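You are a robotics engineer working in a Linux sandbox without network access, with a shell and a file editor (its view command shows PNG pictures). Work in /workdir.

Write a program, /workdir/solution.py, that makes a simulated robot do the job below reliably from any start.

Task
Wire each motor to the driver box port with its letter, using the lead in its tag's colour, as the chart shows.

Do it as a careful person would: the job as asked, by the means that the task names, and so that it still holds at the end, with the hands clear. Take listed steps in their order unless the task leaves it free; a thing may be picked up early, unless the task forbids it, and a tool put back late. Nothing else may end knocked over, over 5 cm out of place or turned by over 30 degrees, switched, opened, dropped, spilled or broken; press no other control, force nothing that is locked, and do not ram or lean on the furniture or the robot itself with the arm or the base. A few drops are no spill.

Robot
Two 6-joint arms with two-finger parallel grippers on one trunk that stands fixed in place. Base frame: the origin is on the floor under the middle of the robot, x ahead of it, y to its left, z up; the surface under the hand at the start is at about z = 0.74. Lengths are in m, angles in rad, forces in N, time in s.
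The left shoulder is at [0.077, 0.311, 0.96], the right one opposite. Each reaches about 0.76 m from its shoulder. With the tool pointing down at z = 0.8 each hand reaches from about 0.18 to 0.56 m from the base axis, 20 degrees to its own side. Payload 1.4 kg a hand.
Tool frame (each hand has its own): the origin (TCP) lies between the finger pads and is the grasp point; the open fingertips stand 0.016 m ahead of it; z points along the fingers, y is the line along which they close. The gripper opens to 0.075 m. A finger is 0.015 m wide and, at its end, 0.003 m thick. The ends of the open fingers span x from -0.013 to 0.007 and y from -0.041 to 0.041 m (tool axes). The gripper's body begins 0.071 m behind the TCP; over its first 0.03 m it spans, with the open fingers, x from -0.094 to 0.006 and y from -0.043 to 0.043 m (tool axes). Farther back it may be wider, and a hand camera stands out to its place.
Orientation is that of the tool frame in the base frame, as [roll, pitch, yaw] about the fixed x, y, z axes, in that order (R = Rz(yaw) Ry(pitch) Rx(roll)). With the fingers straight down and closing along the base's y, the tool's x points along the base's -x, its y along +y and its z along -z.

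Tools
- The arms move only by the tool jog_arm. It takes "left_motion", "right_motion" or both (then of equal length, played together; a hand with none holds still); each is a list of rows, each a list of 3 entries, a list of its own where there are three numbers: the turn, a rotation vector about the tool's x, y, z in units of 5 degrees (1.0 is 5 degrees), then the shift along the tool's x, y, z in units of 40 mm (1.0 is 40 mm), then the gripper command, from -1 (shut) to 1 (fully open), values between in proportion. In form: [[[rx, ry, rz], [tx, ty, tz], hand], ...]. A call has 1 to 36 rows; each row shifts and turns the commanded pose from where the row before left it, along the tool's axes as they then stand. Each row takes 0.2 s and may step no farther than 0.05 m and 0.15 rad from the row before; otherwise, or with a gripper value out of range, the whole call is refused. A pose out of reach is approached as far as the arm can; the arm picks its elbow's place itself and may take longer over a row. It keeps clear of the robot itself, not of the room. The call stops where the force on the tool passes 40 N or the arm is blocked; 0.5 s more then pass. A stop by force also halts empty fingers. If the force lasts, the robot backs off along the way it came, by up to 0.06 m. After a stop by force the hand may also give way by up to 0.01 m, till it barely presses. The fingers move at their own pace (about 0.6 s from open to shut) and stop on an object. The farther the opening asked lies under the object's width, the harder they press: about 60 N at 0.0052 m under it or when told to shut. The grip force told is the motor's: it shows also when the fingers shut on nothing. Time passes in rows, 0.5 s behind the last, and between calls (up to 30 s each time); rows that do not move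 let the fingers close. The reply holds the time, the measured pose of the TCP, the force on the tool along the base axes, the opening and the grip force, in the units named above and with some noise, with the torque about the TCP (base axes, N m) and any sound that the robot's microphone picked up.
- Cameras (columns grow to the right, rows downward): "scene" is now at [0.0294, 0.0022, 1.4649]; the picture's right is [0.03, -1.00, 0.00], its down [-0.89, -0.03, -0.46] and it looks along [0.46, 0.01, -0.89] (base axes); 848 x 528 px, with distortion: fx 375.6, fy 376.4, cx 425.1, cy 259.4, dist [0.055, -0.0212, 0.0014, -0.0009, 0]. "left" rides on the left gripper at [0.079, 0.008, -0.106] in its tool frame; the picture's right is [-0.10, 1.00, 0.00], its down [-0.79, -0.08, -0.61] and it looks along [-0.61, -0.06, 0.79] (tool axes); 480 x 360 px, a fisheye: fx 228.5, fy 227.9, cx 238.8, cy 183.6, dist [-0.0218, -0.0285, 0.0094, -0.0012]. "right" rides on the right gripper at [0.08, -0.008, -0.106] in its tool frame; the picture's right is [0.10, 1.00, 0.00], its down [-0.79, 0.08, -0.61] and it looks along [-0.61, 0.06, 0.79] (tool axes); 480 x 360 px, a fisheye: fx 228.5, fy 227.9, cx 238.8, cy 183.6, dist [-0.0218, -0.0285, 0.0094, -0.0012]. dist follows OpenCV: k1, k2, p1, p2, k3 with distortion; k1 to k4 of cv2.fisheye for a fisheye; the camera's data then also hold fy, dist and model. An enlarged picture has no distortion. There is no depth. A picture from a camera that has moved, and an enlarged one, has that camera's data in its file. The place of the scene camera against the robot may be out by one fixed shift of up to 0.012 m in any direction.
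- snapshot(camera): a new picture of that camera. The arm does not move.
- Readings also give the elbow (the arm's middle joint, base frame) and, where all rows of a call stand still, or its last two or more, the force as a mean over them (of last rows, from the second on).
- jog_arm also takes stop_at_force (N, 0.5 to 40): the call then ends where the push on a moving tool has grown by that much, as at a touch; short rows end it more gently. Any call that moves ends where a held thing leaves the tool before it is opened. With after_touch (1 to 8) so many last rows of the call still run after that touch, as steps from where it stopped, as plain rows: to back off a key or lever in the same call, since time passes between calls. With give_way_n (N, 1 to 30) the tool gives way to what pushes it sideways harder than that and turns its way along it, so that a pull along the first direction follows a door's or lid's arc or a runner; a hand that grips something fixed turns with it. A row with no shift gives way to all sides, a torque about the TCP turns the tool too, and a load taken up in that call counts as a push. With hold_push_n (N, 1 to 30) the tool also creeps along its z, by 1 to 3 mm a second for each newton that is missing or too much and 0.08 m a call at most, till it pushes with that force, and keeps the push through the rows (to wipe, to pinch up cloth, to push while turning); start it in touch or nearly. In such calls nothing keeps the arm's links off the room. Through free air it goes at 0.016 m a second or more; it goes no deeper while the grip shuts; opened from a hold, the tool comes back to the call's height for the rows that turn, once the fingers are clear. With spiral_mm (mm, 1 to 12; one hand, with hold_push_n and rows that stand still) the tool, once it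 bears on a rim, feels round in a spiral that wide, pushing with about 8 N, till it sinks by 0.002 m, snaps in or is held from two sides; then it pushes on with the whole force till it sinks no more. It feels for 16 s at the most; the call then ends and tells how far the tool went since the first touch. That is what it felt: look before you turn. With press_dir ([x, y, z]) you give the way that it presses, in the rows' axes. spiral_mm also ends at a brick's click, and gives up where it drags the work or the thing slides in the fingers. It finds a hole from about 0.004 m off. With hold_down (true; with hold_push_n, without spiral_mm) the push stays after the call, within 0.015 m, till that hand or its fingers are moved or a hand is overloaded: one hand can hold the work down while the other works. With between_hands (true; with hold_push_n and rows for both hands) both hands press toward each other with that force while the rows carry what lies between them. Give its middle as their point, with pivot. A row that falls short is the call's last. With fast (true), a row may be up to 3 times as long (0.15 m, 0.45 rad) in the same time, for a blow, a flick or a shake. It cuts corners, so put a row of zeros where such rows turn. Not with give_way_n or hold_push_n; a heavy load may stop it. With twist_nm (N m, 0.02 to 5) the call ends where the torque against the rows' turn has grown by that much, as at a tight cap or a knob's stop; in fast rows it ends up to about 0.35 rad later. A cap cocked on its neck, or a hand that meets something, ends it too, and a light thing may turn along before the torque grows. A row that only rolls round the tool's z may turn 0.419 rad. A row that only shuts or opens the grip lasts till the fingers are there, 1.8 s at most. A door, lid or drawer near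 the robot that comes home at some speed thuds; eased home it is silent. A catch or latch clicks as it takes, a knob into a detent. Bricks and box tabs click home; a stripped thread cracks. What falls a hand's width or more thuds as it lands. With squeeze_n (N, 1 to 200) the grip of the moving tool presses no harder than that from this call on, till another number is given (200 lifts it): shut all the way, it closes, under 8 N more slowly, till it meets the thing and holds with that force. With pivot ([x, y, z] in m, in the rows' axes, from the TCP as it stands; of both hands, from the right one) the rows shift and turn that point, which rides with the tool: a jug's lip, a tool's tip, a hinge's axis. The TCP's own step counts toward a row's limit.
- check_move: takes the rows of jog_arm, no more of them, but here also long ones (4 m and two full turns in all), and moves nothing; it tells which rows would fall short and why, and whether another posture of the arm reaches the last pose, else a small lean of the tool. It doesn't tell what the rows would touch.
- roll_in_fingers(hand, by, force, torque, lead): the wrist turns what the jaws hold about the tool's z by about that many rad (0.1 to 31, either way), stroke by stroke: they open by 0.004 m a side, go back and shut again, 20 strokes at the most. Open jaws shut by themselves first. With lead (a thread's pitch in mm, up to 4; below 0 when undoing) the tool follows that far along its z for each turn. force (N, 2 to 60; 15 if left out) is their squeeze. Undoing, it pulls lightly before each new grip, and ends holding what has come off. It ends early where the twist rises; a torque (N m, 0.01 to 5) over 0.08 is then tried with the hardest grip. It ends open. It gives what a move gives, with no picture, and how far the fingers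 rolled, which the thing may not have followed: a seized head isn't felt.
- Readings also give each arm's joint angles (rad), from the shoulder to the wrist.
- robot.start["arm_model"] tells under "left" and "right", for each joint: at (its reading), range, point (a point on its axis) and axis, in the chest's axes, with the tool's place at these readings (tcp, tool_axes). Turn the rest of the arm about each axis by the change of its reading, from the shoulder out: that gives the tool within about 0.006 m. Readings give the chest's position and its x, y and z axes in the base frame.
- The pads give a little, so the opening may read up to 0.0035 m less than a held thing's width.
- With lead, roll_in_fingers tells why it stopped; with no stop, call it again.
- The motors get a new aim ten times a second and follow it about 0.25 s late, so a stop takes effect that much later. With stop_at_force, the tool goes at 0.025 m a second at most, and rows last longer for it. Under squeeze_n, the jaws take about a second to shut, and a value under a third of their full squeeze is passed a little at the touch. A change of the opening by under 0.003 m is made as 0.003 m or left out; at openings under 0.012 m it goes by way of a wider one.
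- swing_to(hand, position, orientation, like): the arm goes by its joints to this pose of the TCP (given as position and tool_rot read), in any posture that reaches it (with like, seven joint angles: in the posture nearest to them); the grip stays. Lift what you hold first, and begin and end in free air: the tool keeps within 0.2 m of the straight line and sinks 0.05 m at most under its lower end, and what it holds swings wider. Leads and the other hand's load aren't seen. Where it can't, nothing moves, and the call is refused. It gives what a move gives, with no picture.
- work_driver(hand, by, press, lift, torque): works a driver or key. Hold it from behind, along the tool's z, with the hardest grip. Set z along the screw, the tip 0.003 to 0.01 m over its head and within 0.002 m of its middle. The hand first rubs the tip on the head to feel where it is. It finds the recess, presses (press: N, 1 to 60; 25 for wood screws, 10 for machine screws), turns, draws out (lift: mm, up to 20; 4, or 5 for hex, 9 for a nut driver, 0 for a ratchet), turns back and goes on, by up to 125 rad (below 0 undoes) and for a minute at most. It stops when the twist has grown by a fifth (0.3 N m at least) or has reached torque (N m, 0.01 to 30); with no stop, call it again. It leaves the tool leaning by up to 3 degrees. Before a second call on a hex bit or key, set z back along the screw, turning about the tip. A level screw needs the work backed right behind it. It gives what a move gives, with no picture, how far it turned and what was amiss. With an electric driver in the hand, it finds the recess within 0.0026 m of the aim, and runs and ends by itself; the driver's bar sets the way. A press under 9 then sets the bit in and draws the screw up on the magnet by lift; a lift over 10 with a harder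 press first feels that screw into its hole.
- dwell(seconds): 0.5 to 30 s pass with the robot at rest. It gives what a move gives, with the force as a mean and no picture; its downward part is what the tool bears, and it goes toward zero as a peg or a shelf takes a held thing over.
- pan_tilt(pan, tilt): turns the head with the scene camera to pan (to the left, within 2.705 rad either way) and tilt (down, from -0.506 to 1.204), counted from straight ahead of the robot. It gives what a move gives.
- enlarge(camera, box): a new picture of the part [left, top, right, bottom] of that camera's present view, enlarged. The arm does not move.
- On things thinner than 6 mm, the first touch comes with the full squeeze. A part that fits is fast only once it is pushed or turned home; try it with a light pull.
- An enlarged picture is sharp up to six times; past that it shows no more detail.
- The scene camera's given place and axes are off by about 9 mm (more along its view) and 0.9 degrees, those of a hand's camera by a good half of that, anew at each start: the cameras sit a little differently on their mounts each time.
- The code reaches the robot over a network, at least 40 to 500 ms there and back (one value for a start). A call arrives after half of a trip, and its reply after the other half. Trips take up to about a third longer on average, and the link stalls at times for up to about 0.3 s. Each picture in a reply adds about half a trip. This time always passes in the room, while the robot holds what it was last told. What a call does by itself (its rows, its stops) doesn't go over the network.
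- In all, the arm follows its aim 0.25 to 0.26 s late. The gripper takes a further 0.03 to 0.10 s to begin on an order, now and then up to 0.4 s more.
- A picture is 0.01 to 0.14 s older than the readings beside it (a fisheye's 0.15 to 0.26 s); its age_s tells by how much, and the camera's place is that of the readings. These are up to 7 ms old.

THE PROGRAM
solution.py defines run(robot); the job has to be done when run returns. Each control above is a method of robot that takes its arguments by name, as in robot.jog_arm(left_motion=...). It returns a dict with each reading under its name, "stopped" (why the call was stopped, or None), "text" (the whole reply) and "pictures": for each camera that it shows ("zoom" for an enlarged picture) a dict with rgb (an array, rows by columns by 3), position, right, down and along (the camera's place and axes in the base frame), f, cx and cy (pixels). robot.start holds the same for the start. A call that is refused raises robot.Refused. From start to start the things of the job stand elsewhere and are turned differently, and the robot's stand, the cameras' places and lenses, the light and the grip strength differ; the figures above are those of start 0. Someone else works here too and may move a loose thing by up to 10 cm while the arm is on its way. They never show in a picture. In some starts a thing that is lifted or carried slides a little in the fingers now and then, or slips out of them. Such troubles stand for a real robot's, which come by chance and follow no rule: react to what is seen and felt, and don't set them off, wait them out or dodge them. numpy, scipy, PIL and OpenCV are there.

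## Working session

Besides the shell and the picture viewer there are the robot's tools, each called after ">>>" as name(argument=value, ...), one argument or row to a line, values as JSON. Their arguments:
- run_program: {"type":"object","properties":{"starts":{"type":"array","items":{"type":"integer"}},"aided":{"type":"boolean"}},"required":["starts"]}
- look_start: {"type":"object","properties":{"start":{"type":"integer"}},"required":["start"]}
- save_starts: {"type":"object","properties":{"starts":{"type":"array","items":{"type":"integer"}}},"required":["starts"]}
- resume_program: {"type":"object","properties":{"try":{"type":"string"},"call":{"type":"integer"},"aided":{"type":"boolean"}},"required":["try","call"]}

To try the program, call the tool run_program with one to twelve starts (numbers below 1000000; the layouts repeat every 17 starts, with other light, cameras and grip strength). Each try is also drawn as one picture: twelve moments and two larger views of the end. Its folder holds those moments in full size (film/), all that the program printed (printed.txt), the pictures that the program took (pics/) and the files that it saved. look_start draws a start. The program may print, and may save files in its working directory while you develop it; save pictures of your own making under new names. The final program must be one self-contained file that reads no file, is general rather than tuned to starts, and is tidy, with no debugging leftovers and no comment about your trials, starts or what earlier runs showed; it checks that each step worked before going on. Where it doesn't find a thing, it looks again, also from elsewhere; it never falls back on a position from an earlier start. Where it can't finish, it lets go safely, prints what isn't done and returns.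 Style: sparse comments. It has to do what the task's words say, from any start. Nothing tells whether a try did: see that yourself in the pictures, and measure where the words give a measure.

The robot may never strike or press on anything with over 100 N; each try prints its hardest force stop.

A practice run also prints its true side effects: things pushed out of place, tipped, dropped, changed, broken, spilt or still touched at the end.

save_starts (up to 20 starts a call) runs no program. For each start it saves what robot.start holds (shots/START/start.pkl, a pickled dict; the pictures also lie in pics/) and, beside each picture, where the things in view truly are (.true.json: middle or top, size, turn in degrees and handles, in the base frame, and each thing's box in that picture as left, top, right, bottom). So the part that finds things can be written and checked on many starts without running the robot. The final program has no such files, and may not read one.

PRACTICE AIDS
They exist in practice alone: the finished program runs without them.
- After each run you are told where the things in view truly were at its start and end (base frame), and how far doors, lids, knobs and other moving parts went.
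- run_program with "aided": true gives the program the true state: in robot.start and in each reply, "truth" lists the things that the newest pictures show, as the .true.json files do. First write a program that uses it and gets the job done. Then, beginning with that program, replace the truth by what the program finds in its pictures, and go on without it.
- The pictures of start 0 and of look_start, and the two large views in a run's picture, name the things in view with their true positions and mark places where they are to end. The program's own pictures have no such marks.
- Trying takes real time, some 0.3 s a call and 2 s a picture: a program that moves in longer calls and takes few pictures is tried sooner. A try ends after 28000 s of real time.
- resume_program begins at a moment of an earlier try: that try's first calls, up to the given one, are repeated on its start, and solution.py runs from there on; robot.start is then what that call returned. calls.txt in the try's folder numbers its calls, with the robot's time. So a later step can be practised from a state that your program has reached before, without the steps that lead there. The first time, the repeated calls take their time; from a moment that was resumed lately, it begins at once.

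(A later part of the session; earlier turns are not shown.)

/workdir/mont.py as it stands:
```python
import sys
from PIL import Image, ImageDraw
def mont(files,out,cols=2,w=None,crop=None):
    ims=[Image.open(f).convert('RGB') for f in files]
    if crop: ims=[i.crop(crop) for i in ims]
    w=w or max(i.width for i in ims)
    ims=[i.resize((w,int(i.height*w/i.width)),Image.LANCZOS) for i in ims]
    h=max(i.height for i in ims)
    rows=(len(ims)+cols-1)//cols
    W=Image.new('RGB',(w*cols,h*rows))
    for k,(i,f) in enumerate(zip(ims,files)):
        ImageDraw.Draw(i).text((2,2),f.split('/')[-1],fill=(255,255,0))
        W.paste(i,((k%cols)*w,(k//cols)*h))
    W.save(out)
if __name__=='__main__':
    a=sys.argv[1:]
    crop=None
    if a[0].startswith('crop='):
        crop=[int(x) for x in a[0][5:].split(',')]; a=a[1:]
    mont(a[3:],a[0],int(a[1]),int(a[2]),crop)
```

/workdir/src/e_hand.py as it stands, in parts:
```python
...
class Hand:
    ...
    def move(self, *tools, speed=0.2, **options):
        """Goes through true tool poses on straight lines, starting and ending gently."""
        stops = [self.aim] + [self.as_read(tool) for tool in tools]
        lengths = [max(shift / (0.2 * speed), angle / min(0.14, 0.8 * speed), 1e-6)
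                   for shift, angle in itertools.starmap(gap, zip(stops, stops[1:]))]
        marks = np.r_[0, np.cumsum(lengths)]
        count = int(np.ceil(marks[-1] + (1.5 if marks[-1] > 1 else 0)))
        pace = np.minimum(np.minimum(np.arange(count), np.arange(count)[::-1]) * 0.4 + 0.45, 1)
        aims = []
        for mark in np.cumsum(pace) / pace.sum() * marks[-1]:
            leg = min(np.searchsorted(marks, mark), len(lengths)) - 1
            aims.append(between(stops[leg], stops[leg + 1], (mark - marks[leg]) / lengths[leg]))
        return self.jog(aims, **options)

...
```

>>> run_program(
  starts=[0,1,2,3,4,5,6,8,9,10,14,15],
  aided=true,
)

```text
start 0: the program crashed; ended at 2 s after 2 calls; force stops 0; side effects: none; picture: runs/007_start0/film.png
truly, at the start (base frame, m): red lead middle [0.499, -0.289, 0.743]; red plug middle [0.603, -0.268, 0.746], turned -101.0 degrees; red plug middle [0.591, -0.327, 0.746], turned -101.0 degrees; yellow lead middle [0.294, 0.44, 0.743]; yellow plug middle [0.398, 0.441, 0.746], turned -106.0 degrees; yellow plug middle [0.381, 0.383, 0.746], turned -106.0 degrees; green lead middle [0.346, -0.424, 0.743]; green plug middle [0.449, -0.434, 0.746], turned -79.0 degrees; green plug middle [0.437, -0.376, 0.746], turned -79.0 degrees; blue lead middle [0.473, 0.343, 0.743]; blue plug middle [0.549, 0.272, 0.746], turned -116.0 degrees; blue plug middle [0.576, 0.326, 0.746], turned -116.0 degrees
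truly, at the end (base frame, m): red lead middle [0.499, -0.289, 0.743]; red plug middle [0.603, -0.268, 0.746], turned -101.0 degrees; red plug middle [0.591, -0.327, 0.746], turned -101.0 degrees; yellow lead middle [0.294, 0.44, 0.743]; yellow plug middle [0.398, 0.441, 0.746], turned -106.0 degrees; yellow plug middle [0.381, 0.383, 0.746], turned -106.0 degrees; green lead middle [0.346, -0.424, 0.743]; green plug middle [0.449, -0.434, 0.746], turned -79.0 degrees; green plug middle [0.437, -0.376, 0.746], turned -79.0 degrees; blue lead middle [0.473, 0.343, 0.743]; blue plug middle [0.549, 0.272, 0.746], turned -116.0 degrees; blue plug middle [0.576, 0.326, 0.746], turned -116.0 degrees
Traceback (most recent call last):
  File "solution.py", line 701, in run
    for h in H.values(): h.move(pose(leaning(0,0.3),(0.2,h.sign*0.55,1.0)),speed=0.3)
                         ~~~~~~^^^^^^^^^^^^^^^^^^^^^^^^^^^^^^^^^^^^^^^^^^^^^^^^^^^^^^
  File "solution.py", line 661, in move
    return self.jog(aims, **options)
           ~~~~~~~~^^^^^^^^^^^^^^^^^
  File "solution.py", line 643, in jog
    self.read(self.robot.jog_arm(**{self.side + "_motion": rows}, **options))
              ~~~~~~~~~~~~~~~~~~^^^^^^^^^^^^^^^^^^^^^^^^^^^^^^^^^^^^^^^^^^^^
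Refused: row 3 steps farther than a row can; nothing moved

start 1: the program crashed; ended at 0 s after 1 calls; force stops 0; side effects: none; picture: runs/007_start1/film.png
truly, at the start (base frame, m): red lead middle [0.463, -0.404, 0.743]; red plug middle [0.54, -0.335, 0.746], turned -65.0 degrees; red plug middle [0.565, -0.389, 0.746], turned -65.0 degrees; yellow lead middle [0.264, 0.36, 0.742]; yellow plug middle [0.356, 0.408, 0.746], turned -79.0 degrees; yellow plug middle [0.367, 0.349, 0.746], turned -79.0 degrees; green lead middle [0.306, -0.51, 0.743]; green plug middle [0.409, -0.5, 0.746], turned -68.0 degrees; green plug middle [0.386, -0.444, 0.747], turned -68.0 degrees; blue lead middle [0.46, 0.27, 0.743]; blue plug middle [0.564, 0.264, 0.746], turned -76.0 degrees; blue plug middle [0.55, 0.322, 0.746], turned -76.0 degrees
truly, at the end (base frame, m): red lead middle [0.463, -0.404, 0.743]; red plug middle [0.54, -0.335, 0.746], turned -65.0 degrees; red plug middle [0.565, -0.389, 0.746], turned -65.0 degrees; yellow lead middle [0.264, 0.36, 0.742]; yellow plug middle [0.356, 0.408, 0.746], turned -79.0 degrees; yellow plug middle [0.367, 0.349, 0.746], turned -79.0 degrees; green lead middle [0.306, -0.51, 0.743]; green plug middle [0.409, -0.5, 0.746], turned -68.0 degrees; green plug middle [0.386, -0.444, 0.747], turned -68.0 degrees; blue lead middle [0.46, 0.27, 0.743]; blue plug middle [0.564, 0.264, 0.746], turned -76.0 degrees; blue plug middle [0.55, 0.322, 0.746], turned -76.0 degrees
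Traceback (most recent call last):
  File "solution.py", line 701, in run
    for h in H.values(): h.move(pose(leaning(0,0.3),(0.2,h.sign*0.55,1.0)),speed=0.3)
                         ~~~~~~^^^^^^^^^^^^^^^^^^^^^^^^^^^^^^^^^^^^^^^^^^^^^^^^^^^^^^
  File "solution.py", line 661, in move
    return self.jog(aims, **options)
           ~~~~~~~~^^^^^^^^^^^^^^^^^
  File "solution.py", line 643, in jog
    self.read(self.robot.jog_arm(**{self.side + "_motion": rows}, **options))
              ~~~~~~~~~~~~~~~~~~^^^^^^^^^^^^^^^^^^^^^^^^^^^^^^^^^^^^^^^^^^^^
Refused: row 3 steps farther than a row can; nothing moved

start 2: the program crashed; ended at 0 s after 1 calls; force stops 0; side effects: none; picture: runs/007_start2/film.png
truly, at the start (base frame, m): red lead middle [0.566, -0.311, 0.743]; red plug middle [0.632, -0.335, 0.746], turned -127.0 degrees; yellow lead middle [0.421, 0.391, 0.743]; yellow plug middle [0.522, 0.414, 0.746], turned -94.0 degrees; yellow plug middle [0.518, 0.354, 0.746], turned -94.0 degrees; green lead middle [0.365, -0.513, 0.743]; green plug middle [0.463, -0.478, 0.746], turned -53.0 degrees; green plug middle [0.427, -0.43, 0.746], turned -53.0 degrees; blue lead middle [0.398, 0.274, 0.743]; blue plug middle [0.497, 0.245, 0.746], turned -89.0 degrees; blue plug middle [0.497, 0.305, 0.746], turned -89.0 degrees
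truly, at the end (base frame, m): red lead middle [0.566, -0.311, 0.743]; red plug middle [0.632, -0.335, 0.746], turned -127.0 degrees; yellow lead middle [0.421, 0.391, 0.743]; yellow plug middle [0.522, 0.414, 0.746], turned -94.0 degrees; yellow plug middle [0.518, 0.354, 0.746], turned -94.0 degrees; green lead middle [0.365, -0.513, 0.743]; green plug middle [0.463, -0.478, 0.746], turned -53.0 degrees; green plug middle [0.427, -0.43, 0.746], turned -53.0 degrees; blue lead middle [0.398, 0.274, 0.743]; blue plug middle [0.497, 0.245, 0.746], turned -89.0 degrees; blue plug middle [0.497, 0.305, 0.746], turned -89.0 degrees
Traceback (most recent call last):
  File "solution.py", line 701, in run
    for h in H.values(): h.move(pose(leaning(0,0.3),(0.2,h.sign*0.55,1.0)),speed=0.3)
                         ~~~~~~^^^^^^^^^^^^^^^^^^^^^^^^^^^^^^^^^^^^^^^^^^^^^^^^^^^^^^
  File "solution.py", line 661, in move
    return self.jog(aims, **options)
           ~~~~~~~~^^^^^^^^^^^^^^^^^
  File "solution.py", line 643, in jog
    self.read(self.robot.jog_arm(**{self.side + "_motion": rows}, **options))
              ~~~~~~~~~~~~~~~~~~^^^^^^^^^^^^^^^^^^^^^^^^^^^^^^^^^^^^^^^^^^^^
Refused: row 3 steps farther than a row can; nothing moved

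start 3: the program ran to its end; ended at 8 s after 7 calls; force stops 0; side effects: none; picture: runs/007_start3/film.png
truly, at the start (base frame, m): red lead middle [0.491, -0.382, 0.743]; red plug middle [0.597, -0.38, 0.746], turned -109.0 degrees; red plug middle [0.577, -0.437, 0.746], turned -109.0 degrees; yellow lead middle [0.421, 0.331, 0.743]; yellow plug middle [0.517, 0.37, 0.746], turned -85.0 degrees; yellow plug middle [0.522, 0.31, 0.746], turned -85.0 degrees; green lead middle [0.406, -0.524, 0.743]; green plug middle [0.508, -0.537, 0.746], turned -81.0 degrees; green plug middle [0.498, -0.478, 0.746], turned -81.0 degrees; blue lead middle [0.562, 0.197, 0.743]; blue plug middle [0.623, 0.11, 0.746], turned -120.0 degrees; blue plug middle [0.654, 0.161, 0.746], turned -120.0 degrees
truly, at the end (base frame, m): red lead middle [0.491, -0.382, 0.743]; red plug middle [0.597, -0.38, 0.746], turned -109.0 degrees; red plug middle [0.577, -0.437, 0.746], turned -109.0 degrees; yellow lead middle [0.421, 0.331, 0.743]; yellow plug middle [0.517, 0.37, 0.746], turned -85.0 degrees; yellow plug middle [0.522, 0.31, 0.746], turned -85.0 degrees; green lead middle [0.406, -0.524, 0.743]; green plug middle [0.508, -0.537, 0.746], turned -81.0 degrees; green plug middle [0.498, -0.478, 0.746], turned -81.0 degrees; blue lead middle [0.562, 0.197, 0.743]; blue plug middle [0.623, 0.11, 0.746], turned -120.0 degrees; blue plug middle [0.654, 0.161, 0.746], turned -120.0 degrees
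{'name': 'red lead', 'centre': [0.491, -0.382, 0.743], 'corners': [[0.559, -0.431, 0.746], [0.579, -0.374, 0.746], [0.438, -0.346, 0.742], [0.429, -0.384, 0.742]], 'top_z': 0.746}
{'name': 'red plug', 'centre': [0.597, -0.38, 0.746], 'size': [0.016, 0.013, 0.042], 'yaw': -109.0, 'tilt': 90, 'foot_top_z': [0.74, 0.753]}
{'name': 'red plug', 'centre': [0.577, -0.437, 0.746], 'size': [0.016, 0.013, 0.042], 'yaw': -109.0, 'tilt': 90, 'foot_top_z': [0.74, 0.753]}
{'name': 'yellow lead', 'centre': [0.421, 0.331, 0.743], 'corners': [[0.364, 0.301, 0.742], [0.503, 0.309, 0.746], [0.498, 0.369, 0.746], [0.359, 0.347, 0.742]], 'top_z': 0.746}
{'name': 'yellow plug', 'centre': [0.517, 0.37, 0.746], 'size': [0.016, 0.013, 0.042], 'yaw': -85.0, 'tilt': 90, 'foot_top_z': [0.74, 0.753]}
{'name': 'yellow plug', 'centre': [0.522, 0.31, 0.746], 'size': [0.016, 0.013, 0.042], 'yaw': -85.0, 'tilt': 90, 'foot_top_z': [0.74, 0.753]}
{'name': 'green lead', 'centre': [0.406, -0.524, 0.743], 'corners': [[0.352, -0.557, 0.742], [0.489, -0.54, 0.746], [0.479, -0.481, 0.746], [0.349, -0.507, 0.742]], 'top_z': 0.746}
{'name': 'green plug', 'centre': [0.508, -0.537, 0.746], 'size': [0.016, 0.013, 0.042], 'yaw': -81.0, 'tilt': 90, 'foot_top_z': [0.74, 0.753]}
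{'name': 'green plug', 'centre': [0.498, -0.478, 0.746], 'size': [0.016, 0.013, 0.042], 'yaw': -81.0, 'tilt': 90, 'foot_top_z': [0.74, 0.753]}
{'name': 'blue lead', 'centre': [0.562, 0.197, 0.743], 'corners': [[0.607, 0.119, 0.746], [0.637, 0.171, 0.746], [0.523, 0.253, 0.742], [0.503, 0.227, 0.742]], 'top_z': 0.746}
{'name': 'blue plug', 'centre': [0.623, 0.11, 0.746], 'size': [0.016, 0.013, 0.042], 'yaw': -120.0, 'tilt': 90, 'foot_top_z': [0.74, 0.753]}
{'name': 'blue plug', 'centre': [0.654, 0.161, 0.746], 'size': [0.016, 0.013, 0.042], 'yaw': -120.0, 'tilt': 90, 'foot_top_z': [0.74, 0.753]}

start 4: the program crashed; ended at 0 s after 1 calls; force stops 0; side effects: none; picture: runs/007_start4/film.png
truly, at the start (base frame, m): red lead middle [0.578, -0.357, 0.743]; red plug middle [0.673, -0.317, 0.746], turned -84.0 degrees; red plug middle [0.68, -0.377, 0.746], turned -84.0 degrees; yellow lead middle [0.272, 0.385, 0.743]; yellow plug middle [0.372, 0.414, 0.746], turned -91.0 degrees; yellow plug middle [0.371, 0.354, 0.746], turned -91.0 degrees; green lead middle [0.404, -0.54, 0.743]; green plug middle [0.507, -0.535, 0.746], turned -70.0 degrees; green plug middle [0.487, -0.478, 0.746], turned -70.0 degrees; blue lead middle [0.43, 0.307, 0.743]; blue plug middle [0.512, 0.249, 0.746], turned -114.0 degrees; blue plug middle [0.536, 0.304, 0.746], turned -114.0 degrees; wiring chart middle [0.663, -0.057, 0.873], turned -91.0 degrees
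truly, at the end (base frame, m): red lead middle [0.578, -0.357, 0.743]; red plug middle [0.673, -0.317, 0.746], turned -84.0 degrees; red plug middle [0.68, -0.377, 0.746], turned -84.0 degrees; yellow lead middle [0.272, 0.385, 0.743]; yellow plug middle [0.372, 0.414, 0.746], turned -91.0 degrees; yellow plug middle [0.371, 0.354, 0.746], turned -91.0 degrees; green lead middle [0.404, -0.54, 0.743]; green plug middle [0.507, -0.535, 0.746], turned -70.0 degrees; green plug middle [0.487, -0.478, 0.746], turned -70.0 degrees; blue lead middle [0.43, 0.307, 0.743]; blue plug middle [0.512, 0.249, 0.746], turned -114.0 degrees; blue plug middle [0.536, 0.304, 0.746], turned -114.0 degrees; wiring chart middle [0.663, -0.057, 0.873], turned -91.0 degrees
Traceback (most recent call last):
  File "solution.py", line 701, in run
    for h in H.values(): h.move(pose(leaning(0,0.3),(0.2,h.sign*0.55,1.0)),speed=0.3)
                         ~~~~~~^^^^^^^^^^^^^^^^^^^^^^^^^^^^^^^^^^^^^^^^^^^^^^^^^^^^^^
  File "solution.py", line 661, in move
    return self.jog(aims, **options)
           ~~~~~~~~^^^^^^^^^^^^^^^^^
  File "solution.py", line 643, in jog
    self.read(self.robot.jog_arm(**{self.side + "_motion": rows}, **options))
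              ~~~~~~~~~~~~~~~~~~^^^^^^^^^^^^^^^^^^^^^^^^^^^^^^^^^^^^^^^^^^^^
Refused: row 3 steps farther than a row can; nothing moved

start 5: the program ran to its end; ended at 6 s after 7 calls; force stops 0; side effects: none; picture: runs/007_start5/film.png
truly, at the start (base frame, m): red lead middle [0.615, -0.292, 0.743]; red plug middle [0.72, -0.279, 0.746], turned -104.0 degrees; red plug middle [0.705, -0.337, 0.746], turned -104.0 degrees; yellow lead middle [0.446, 0.443, 0.743]; yellow plug middle [0.537, 0.492, 0.746], turned -79.0 degrees; yellow plug middle [0.549, 0.433, 0.746], turned -79.0 degrees; green lead middle [0.342, -0.455, 0.743]; green plug middle [0.443, -0.43, 0.746], turned -59.0 degrees; green plug middle [0.412, -0.379, 0.746], turned -59.0 degrees; blue lead middle [0.61, 0.38, 0.743]; blue plug middle [0.681, 0.306, 0.746], turned -121.0 degrees; blue plug middle [0.712, 0.358, 0.746], turned -121.0 degrees
truly, at the end (base frame, m): red lead middle [0.615, -0.292, 0.743]; red plug middle [0.72, -0.279, 0.746], turned -104.0 degrees; red plug middle [0.705, -0.337, 0.746], turned -104.0 degrees; yellow lead middle [0.446, 0.443, 0.743]; yellow plug middle [0.537, 0.492, 0.746], turned -79.0 degrees; yellow plug middle [0.549, 0.433, 0.746], turned -79.0 degrees; green lead middle [0.342, -0.455, 0.743]; green plug middle [0.443, -0.43, 0.746], turned -59.0 degrees; green plug middle [0.412, -0.379, 0.746], turned -59.0 degrees; blue lead middle [0.61, 0.38, 0.743]; blue plug middle [0.681, 0.306, 0.746], turned -121.0 degrees; blue plug middle [0.712, 0.358, 0.746], turned -121.0 degrees
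{'name': 'red lead', 'centre': [0.615, -0.292, 0.743], 'corners': [[0.686, -0.332, 0.746], [0.701, -0.274, 0.746], [0.558, -0.264, 0.742], [0.554, -0.307, 0.742]], 'top_z': 0.746}
{'name': 'red plug', 'centre': [0.72, -0.279, 0.746], 'size': [0.016, 0.013, 0.042], 'yaw': -104.0, 'tilt': 90, 'foot_top_z': [0.74, 0.753]}
{'name': 'red plug', 'centre': [0.705, -0.337, 0.746], 'size': [0.016, 0.013, 0.042], 'yaw': -104.0, 'tilt': 90, 'foot_top_z': [0.74, 0.753]}
{'name': 'yellow lead', 'centre': [0.446, 0.443, 0.743], 'corners': [[0.393, 0.406, 0.742], [0.53, 0.43, 0.746], [0.518, 0.488, 0.746], [0.383, 0.451, 0.742]], 'top_z': 0.746}
{'name': 'yellow plug', 'centre': [0.537, 0.492, 0.746], 'size': [0.016, 0.013, 0.042], 'yaw': -79.0, 'tilt': 90, 'foot_top_z': [0.74, 0.753]}
{'name': 'yellow plug', 'centre': [0.549, 0.433, 0.746], 'size': [0.016, 0.013, 0.042], 'yaw': -79.0, 'tilt': 90, 'foot_top_z': [0.74, 0.753]}
{'name': 'green lead', 'centre': [0.342, -0.455, 0.743], 'corners': [[0.305, -0.506, 0.742], [0.426, -0.44, 0.746], [0.395, -0.389, 0.746], [0.284, -0.461, 0.742]], 'top_z': 0.746}
{'name': 'green plug', 'centre': [0.443, -0.43, 0.746], 'size': [0.016, 0.013, 0.042], 'yaw': -59.0, 'tilt': 90, 'foot_top_z': [0.74, 0.753]}
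{'name': 'green plug', 'centre': [0.412, -0.379, 0.746], 'size': [0.016, 0.013, 0.042], 'yaw': -59.0, 'tilt': 90, 'foot_top_z': [0.74, 0.753]}
{'name': 'blue lead', 'centre': [0.61, 0.38, 0.743], 'corners': [[0.665, 0.316, 0.746], [0.695, 0.368, 0.746], [0.561, 0.426, 0.742], [0.545, 0.391, 0.742]], 'top_z': 0.746}
{'name': 'blue plug', 'centre': [0.681, 0.306, 0.746], 'size': [0.016, 0.013, 0.042], 'yaw': -121.0, 'tilt': 90, 'foot_top_z': [0.74, 0.753]}
{'name': 'blue plug', 'centre': [0.712, 0.358, 0.746], 'size': [0.016, 0.013, 0.042], 'yaw': -121.0, 'tilt': 90, 'foot_top_z': [0.74, 0.753]}

start 6: the program ran to its end; ended at 4 s after 7 calls; force stops 0; side effects: none; picture: runs/007_start6/film.png
truly, at the start (base frame, m): red lead middle [0.512, -0.297, 0.744]; red plug middle [0.609, -0.266, 0.746], turned -89.0 degrees; red plug middle [0.613, -0.318, 0.746], turned -85.0 degrees; yellow lead middle [0.446, 0.399, 0.743]; yellow plug middle [0.526, 0.465, 0.746], turned -68.0 degrees; yellow plug middle [0.549, 0.409, 0.746], turned -68.0 degrees; green lead middle [0.484, -0.358, 0.744]; green plug middle [0.556, -0.432, 0.746], turned -119.0 degrees; green plug middle [0.586, -0.379, 0.747], turned -118.0 degrees; blue lead middle [0.558, 0.284, 0.743]; blue plug middle [0.664, 0.265, 0.746], turned -75.0 degrees; blue plug middle [0.649, 0.322, 0.746], turned -75.0 degrees
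truly, at the end (base frame, m): red lead middle [0.512, -0.297, 0.744]; red plug middle [0.609, -0.266, 0.746], turned -89.0 degrees; red plug middle [0.613, -0.318, 0.746], turned -85.0 degrees; yellow lead middle [0.446, 0.399, 0.743]; yellow plug middle [0.526, 0.465, 0.746], turned -68.0 degrees; yellow plug middle [0.549, 0.409, 0.746], turned -68.0 degrees; green lead middle [0.484, -0.358, 0.744]; green plug middle [0.556, -0.432, 0.746], turned -119.0 degrees; green plug middle [0.586, -0.379, 0.747], turned -118.0 degrees; blue lead middle [0.558, 0.284, 0.743]; blue plug middle [0.664, 0.265, 0.746], turned -75.0 degrees; blue plug middle [0.649, 0.322, 0.746], turned -75.0 degrees
{'name': 'red lead', 'centre': [0.512, -0.297, 0.744], 'corners': [[0.452, -0.317, 0.746], [0.594, -0.319, 0.746], [0.59, -0.266, 0.746], [0.452, -0.276, 0.745]], 'top_z': 0.747}
{'name': 'red plug', 'centre': [0.609, -0.266, 0.746], 'size': [0.016, 0.013, 0.042], 'yaw': -89.0, 'tilt': 90, 'foot_top_z': [0.74, 0.753]}
{'name': 'red plug', 'centre': [0.613, -0.318, 0.746], 'size': [0.016, 0.013, 0.042], 'yaw': -85.0, 'tilt': 90, 'foot_top_z': [0.74, 0.753]}
{'name': 'yellow lead', 'centre': [0.446, 0.399, 0.743], 'corners': [[0.4, 0.354, 0.742], [0.531, 0.402, 0.746], [0.509, 0.458, 0.746], [0.382, 0.395, 0.742]], 'top_z': 0.746}
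{'name': 'yellow plug', 'centre': [0.526, 0.465, 0.746], 'size': [0.016, 0.013, 0.042], 'yaw': -68.0, 'tilt': 90, 'foot_top_z': [0.74, 0.753]}
{'name': 'yellow plug', 'centre': [0.549, 0.409, 0.746], 'size': [0.016, 0.013, 0.042], 'yaw': -68.0, 'tilt': 90, 'foot_top_z': [0.74, 0.753]}
{'name': 'green lead', 'centre': [0.484, -0.358, 0.744], 'corners': [[0.539, -0.423, 0.746], [0.569, -0.37, 0.747], [0.45, -0.31, 0.743], [0.422, -0.35, 0.742]], 'top_z': 0.747}
{'name': 'green plug', 'centre': [0.556, -0.432, 0.746], 'size': [0.016, 0.013, 0.042], 'yaw': -119.0, 'tilt': 90, 'foot_top_z': [0.74, 0.753]}
{'name': 'green plug', 'centre': [0.586, -0.379, 0.747], 'size': [0.016, 0.013, 0.042], 'yaw': -118.0, 'tilt': 89, 'foot_top_z': [0.74, 0.754]}
{'name': 'blue lead', 'centre': [0.558, 0.284, 0.743], 'corners': [[0.496, 0.269, 0.742], [0.646, 0.26, 0.746], [0.63, 0.318, 0.746], [0.495, 0.305, 0.742]], 'top_z': 0.746}
{'name': 'blue plug', 'centre': [0.664, 0.265, 0.746], 'size': [0.016, 0.013, 0.042], 'yaw': -75.0, 'tilt': 90, 'foot_top_z': [0.74, 0.753]}
{'name': 'blue plug', 'centre': [0.649, 0.322, 0.746], 'size': [0.016, 0.013, 0.042], 'yaw': -75.0, 'tilt': 90, 'foot_top_z': [0.74, 0.753]}

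start 8: the program crashed; ended at 0 s after 1 calls; force stops 0; side effects: none; picture: runs/007_start8/film.png
truly, at the start (base frame, m): red lead middle [0.395, -0.217, 0.743]; red plug middle [0.493, -0.183, 0.746], turned -87.0 degrees; red plug middle [0.496, -0.243, 0.746], turned -87.0 degrees; yellow lead middle [0.443, 0.468, 0.743]; yellow plug middle [0.512, 0.545, 0.746], turned -59.0 degrees; yellow plug middle [0.544, 0.494, 0.746], turned -59.0 degrees; green lead middle [0.357, -0.35, 0.743]; green plug middle [0.452, -0.389, 0.746], turned -95.0 degrees; green plug middle [0.458, -0.329, 0.746], turned -95.0 degrees; blue lead middle [0.583, 0.383, 0.743]; blue plug middle [0.689, 0.382, 0.746], turned -69.0 degrees; blue plug middle [0.667, 0.438, 0.746], turned -69.0 degrees
truly, at the end (base frame, m): red lead middle [0.395, -0.217, 0.743]; red plug middle [0.493, -0.183, 0.746], turned -87.0 degrees; red plug middle [0.496, -0.243, 0.746], turned -87.0 degrees; yellow lead middle [0.443, 0.468, 0.743]; yellow plug middle [0.512, 0.545, 0.746], turned -59.0 degrees; yellow plug middle [0.544, 0.494, 0.746], turned -59.0 degrees; green lead middle [0.357, -0.35, 0.743]; green plug middle [0.452, -0.389, 0.746], turned -95.0 degrees; green plug middle [0.458, -0.329, 0.746], turned -95.0 degrees; blue lead middle [0.583, 0.383, 0.743]; blue plug middle [0.689, 0.382, 0.746], turned -69.0 degrees; blue plug middle [0.667, 0.438, 0.746], turned -69.0 degrees
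Traceback (most recent call last):
  File "solution.py", line 701, in run
    for h in H.values(): h.move(pose(leaning(0,0.3),(0.2,h.sign*0.55,1.0)),speed=0.3)
                         ~~~~~~^^^^^^^^^^^^^^^^^^^^^^^^^^^^^^^^^^^^^^^^^^^^^^^^^^^^^^
  File "solution.py", line 661, in move
    return self.jog(aims, **options)
           ~~~~~~~~^^^^^^^^^^^^^^^^^
  File "solution.py", line 643, in jog
    self.read(self.robot.jog_arm(**{self.side + "_motion": rows}, **options))
              ~~~~~~~~~~~~~~~~~~^^^^^^^^^^^^^^^^^^^^^^^^^^^^^^^^^^^^^^^^^^^^
Refused: row 3 steps farther than a row can; nothing moved

start 9: the program crashed; ended at 0 s after 1 calls; force stops 0; side effects: none; picture: runs/007_start9/film.png
truly, at the start (base frame, m): red lead middle [0.594, -0.165, 0.743]; red plug middle [0.686, -0.107, 0.746], turned -100.0 degrees; red plug middle [0.676, -0.166, 0.746], turned -100.0 degrees; yellow lead middle [0.316, 0.508, 0.742]; yellow plug middle [0.419, 0.515, 0.746], turned -104.0 degrees; yellow plug middle [0.405, 0.456, 0.746], turned -104.0 degrees; green lead middle [0.397, -0.348, 0.743]; green plug middle [0.5, -0.341, 0.746], turned -70.0 degrees; green plug middle [0.479, -0.285, 0.746], turned -70.0 degrees; blue lead middle [0.411, 0.404, 0.743]; blue plug middle [0.514, 0.403, 0.746], turned -74.0 degrees; blue plug middle [0.497, 0.461, 0.746], turned -74.0 degrees
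truly, at the end (base frame, m): red lead middle [0.594, -0.165, 0.743]; red plug middle [0.686, -0.107, 0.746], turned -100.0 degrees; red plug middle [0.676, -0.166, 0.746], turned -100.0 degrees; yellow lead middle [0.316, 0.508, 0.742]; yellow plug middle [0.419, 0.515, 0.746], turned -104.0 degrees; yellow plug middle [0.405, 0.456, 0.746], turned -104.0 degrees; green lead middle [0.397, -0.348, 0.743]; green plug middle [0.5, -0.341, 0.746], turned -70.0 degrees; green plug middle [0.479, -0.285, 0.746], turned -70.0 degrees; blue lead middle [0.411, 0.404, 0.743]; blue plug middle [0.514, 0.403, 0.746], turned -74.0 degrees; blue plug middle [0.497, 0.461, 0.746], turned -74.0 degrees
Traceback (most recent call last):
  File "solution.py", line 701, in run
    for h in H.values(): h.move(pose(leaning(0,0.3),(0.2,h.sign*0.55,1.0)),speed=0.3)
                         ~~~~~~^^^^^^^^^^^^^^^^^^^^^^^^^^^^^^^^^^^^^^^^^^^^^^^^^^^^^^
  File "solution.py", line 661, in move
    return self.jog(aims, **options)
           ~~~~~~~~^^^^^^^^^^^^^^^^^
  File "solution.py", line 643, in jog
    self.read(self.robot.jog_arm(**{self.side + "_motion": rows}, **options))
              ~~~~~~~~~~~~~~~~~~^^^^^^^^^^^^^^^^^^^^^^^^^^^^^^^^^^^^^^^^^^^^
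Refused: row 3 steps farther than a row can; nothing moved

start 10: the program crashed; ended at 2 s after 2 calls; force stops 0; side effects: none; picture: runs/007_start10/film.png
truly, at the start (base frame, m): red lead middle [0.567, -0.348, 0.743]; red plug middle [0.663, -0.306, 0.746], turned -119.0 degrees; red plug middle [0.633, -0.358, 0.746], turned -119.0 degrees; yellow lead middle [0.41, 0.277, 0.743]; yellow plug middle [0.493, 0.341, 0.746], turned -70.0 degrees; yellow plug middle [0.514, 0.284, 0.746], turned -70.0 degrees; green lead middle [0.464, -0.456, 0.743]; green plug middle [0.522, -0.541, 0.746], turned -129.0 degrees; green plug middle [0.56, -0.494, 0.746], turned -129.0 degrees; blue lead middle [0.511, 0.161, 0.744]; blue plug middle [0.563, 0.072, 0.746], turned -88.0 degrees; blue plug middle [0.561, 0.132, 0.746], turned -88.0 degrees
truly, at the end (base frame, m): red lead middle [0.567, -0.348, 0.743]; red plug middle [0.663, -0.306, 0.746], turned -119.0 degrees; red plug middle [0.633, -0.358, 0.746], turned -119.0 degrees; yellow lead middle [0.41, 0.277, 0.743]; yellow plug middle [0.493, 0.341, 0.746], turned -70.0 degrees; yellow plug middle [0.514, 0.284, 0.746], turned -70.0 degrees; green lead middle [0.464, -0.456, 0.743]; green plug middle [0.522, -0.541, 0.746], turned -129.0 degrees; green plug middle [0.56, -0.494, 0.746], turned -129.0 degrees; blue lead middle [0.511, 0.161, 0.744]; blue plug middle [0.563, 0.072, 0.746], turned -88.0 degrees; blue plug middle [0.561, 0.132, 0.746], turned -88.0 degrees
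Traceback (most recent call last):
  File "solution.py", line 701, in run
    for h in H.values(): h.move(pose(leaning(0,0.3),(0.2,h.sign*0.55,1.0)),speed=0.3)
                         ~~~~~~^^^^^^^^^^^^^^^^^^^^^^^^^^^^^^^^^^^^^^^^^^^^^^^^^^^^^^
  File "solution.py", line 661, in move
    return self.jog(aims, **options)
           ~~~~~~~~^^^^^^^^^^^^^^^^^
  File "solution.py", line 643, in jog
    self.read(self.robot.jog_arm(**{self.side + "_motion": rows}, **options))
              ~~~~~~~~~~~~~~~~~~^^^^^^^^^^^^^^^^^^^^^^^^^^^^^^^^^^^^^^^^^^^^
Refused: row 3 steps farther than a row can; nothing moved

start 14: the program crashed; ended at 2 s after 2 calls; force stops 0; side effects: none; picture: runs/007_start14/film.png
truly, at the start (base frame, m): red lead middle [0.467, -0.358, 0.743]; red plug middle [0.544, -0.335, 0.746], turned -62.0 degrees; red plug middle [0.572, -0.388, 0.746], turned -62.0 degrees; yellow lead middle [0.449, 0.45, 0.743]; yellow plug middle [0.552, 0.44, 0.746], turned -113.0 degrees; yellow plug middle [0.529, 0.384, 0.746], turned -113.0 degrees; green lead middle [0.318, -0.424, 0.743]; green plug middle [0.421, -0.431, 0.746], turned -77.0 degrees; green plug middle [0.407, -0.372, 0.747], turned -77.0 degrees; blue lead middle [0.585, 0.286, 0.743]; blue plug middle [0.687, 0.269, 0.746], turned -83.0 degrees; blue plug middle [0.679, 0.329, 0.746], turned -83.0 degrees
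truly, at the end (base frame, m): red lead middle [0.467, -0.358, 0.743]; red plug middle [0.544, -0.335, 0.746], turned -62.0 degrees; red plug middle [0.572, -0.388, 0.746], turned -62.0 degrees; yellow lead middle [0.449, 0.45, 0.743]; yellow plug middle [0.552, 0.44, 0.746], turned -113.0 degrees; yellow plug middle [0.529, 0.384, 0.746], turned -113.0 degrees; green lead middle [0.318, -0.424, 0.743]; green plug middle [0.421, -0.431, 0.746], turned -77.0 degrees; green plug middle [0.407, -0.372, 0.747], turned -77.0 degrees; blue lead middle [0.585, 0.286, 0.743]; blue plug middle [0.687, 0.269, 0.746], turned -83.0 degrees; blue plug middle [0.679, 0.329, 0.746], turned -83.0 degrees
Traceback (most recent call last):
  File "solution.py", line 701, in run
    for h in H.values(): h.move(pose(leaning(0,0.3),(0.2,h.sign*0.55,1.0)),speed=0.3)
                         ~~~~~~^^^^^^^^^^^^^^^^^^^^^^^^^^^^^^^^^^^^^^^^^^^^^^^^^^^^^^
  File "solution.py", line 661, in move
    return self.jog(aims, **options)
           ~~~~~~~~^^^^^^^^^^^^^^^^^
  File "solution.py", line 643, in jog
    self.read(self.robot.jog_arm(**{self.side + "_motion": rows}, **options))
              ~~~~~~~~~~~~~~~~~~^^^^^^^^^^^^^^^^^^^^^^^^^^^^^^^^^^^^^^^^^^^^
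Refused: row 3 steps farther than a row can; nothing moved

start 15: the program ran to its end; ended at 7 s after 7 calls; force stops 0; side effects: none; picture: runs/007_start15/film.png
truly, at the start (base frame, m): red lead middle [0.537, -0.317, 0.744]; red plug middle [0.613, -0.248, 0.746], turned -64.0 degrees; red plug middle [0.639, -0.302, 0.746], turned -64.0 degrees; yellow lead middle [0.436, 0.363, 0.743]; yellow plug middle [0.54, 0.366, 0.746], turned -105.0 degrees; yellow plug middle [0.524, 0.308, 0.746], turned -105.0 degrees; green lead middle [0.485, -0.355, 0.743]; green plug middle [0.586, -0.373, 0.746], turned -83.0 degrees; green plug middle [0.579, -0.313, 0.746], turned -83.0 degrees; blue lead middle [0.566, 0.351, 0.745]; blue plug middle [0.667, 0.321, 0.746], turned -84.0 degrees; blue plug middle [0.66, 0.381, 0.746], turned -84.0 degrees
truly, at the end (base frame, m): red lead middle [0.537, -0.317, 0.744]; red plug middle [0.613, -0.248, 0.746], turned -64.0 degrees; red plug middle [0.639, -0.302, 0.746], turned -64.0 degrees; yellow lead middle [0.436, 0.363, 0.743]; yellow plug middle [0.54, 0.366, 0.746], turned -105.0 degrees; yellow plug middle [0.524, 0.308, 0.746], turned -105.0 degrees; green lead middle [0.485, -0.355, 0.743]; green plug middle [0.586, -0.373, 0.746], turned -83.0 degrees; green plug middle [0.579, -0.313, 0.746], turned -83.0 degrees; blue lead middle [0.566, 0.351, 0.745]; blue plug middle [0.667, 0.321, 0.746], turned -84.0 degrees; blue plug middle [0.66, 0.381, 0.746], turned -84.0 degrees
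{'name': 'red lead', 'centre': [0.537, -0.317, 0.744], 'corners': [[0.492, -0.359, 0.744], [0.622, -0.31, 0.747], [0.596, -0.256, 0.746], [0.472, -0.32, 0.746]], 'top_z': 0.747}
{'name': 'red plug', 'centre': [0.613, -0.248, 0.746], 'size': [0.016, 0.013, 0.042], 'yaw': -64.0, 'tilt': 90, 'foot_top_z': [0.74, 0.753]}
{'name': 'red plug', 'centre': [0.639, -0.302, 0.746], 'size': [0.016, 0.013, 0.042], 'yaw': -64.0, 'tilt': 90, 'foot_top_z': [0.74, 0.753]}
{'name': 'yellow lead', 'centre': [0.436, 0.363, 0.743], 'corners': [[0.506, 0.313, 0.746], [0.522, 0.371, 0.746], [0.384, 0.399, 0.742], [0.373, 0.355, 0.742]], 'top_z': 0.746}
{'name': 'yellow plug', 'centre': [0.54, 0.366, 0.746], 'size': [0.016, 0.013, 0.042], 'yaw': -105.0, 'tilt': 90, 'foot_top_z': [0.74, 0.753]}
{'name': 'yellow plug', 'centre': [0.524, 0.308, 0.746], 'size': [0.016, 0.013, 0.042], 'yaw': -105.0, 'tilt': 90, 'foot_top_z': [0.74, 0.753]}
{'name': 'green lead', 'centre': [0.485, -0.355, 0.743], 'corners': [[0.43, -0.387, 0.742], [0.568, -0.375, 0.746], [0.56, -0.316, 0.746], [0.426, -0.341, 0.742]], 'top_z': 0.746}
{'name': 'green plug', 'centre': [0.586, -0.373, 0.746], 'size': [0.016, 0.013, 0.042], 'yaw': -83.0, 'tilt': 90, 'foot_top_z': [0.74, 0.753]}
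{'name': 'green plug', 'centre': [0.579, -0.313, 0.746], 'size': [0.016, 0.013, 0.042], 'yaw': -83.0, 'tilt': 90, 'foot_top_z': [0.74, 0.753]}
{'name': 'blue lead', 'centre': [0.566, 0.351, 0.745], 'corners': [[0.648, 0.319, 0.746], [0.641, 0.379, 0.746], [0.512, 0.383, 0.749], [0.51, 0.333, 0.745]], 'top_z': 0.749}
{'name': 'blue plug', 'centre': [0.667, 0.321, 0.746], 'size': [0.016, 0.013, 0.042], 'yaw': -84.0, 'tilt': 90, 'foot_top_z': [0.74, 0.753]}
{'name': 'blue plug', 'centre': [0.66, 0.381, 0.746], 'size': [0.016, 0.013, 0.042], 'yaw': -84.0, 'tilt': 90, 'foot_top_z': [0.74, 0.753]}
```

```bash
cd /workdir && sed -i 's/shift \/ (0.2 \* speed)/shift \/ min(0.048, 0.2 * speed)/' src/e_hand.py && python3 mont.py tmp/a.png 3 660 runs/007_start{3,5,6,15}/pics/00[567]_zoom.png; ls runs/007_start3/pics
```

```text
000_left.json
000_left.png
000_right.json
000_right.png
000_scene.json
000_scene.png
004_scene.json
004_scene.png
005_zoom.json
005_zoom.png
006_zoom.json
006_zoom.png
007_zoom.json
007_zoom.png
```

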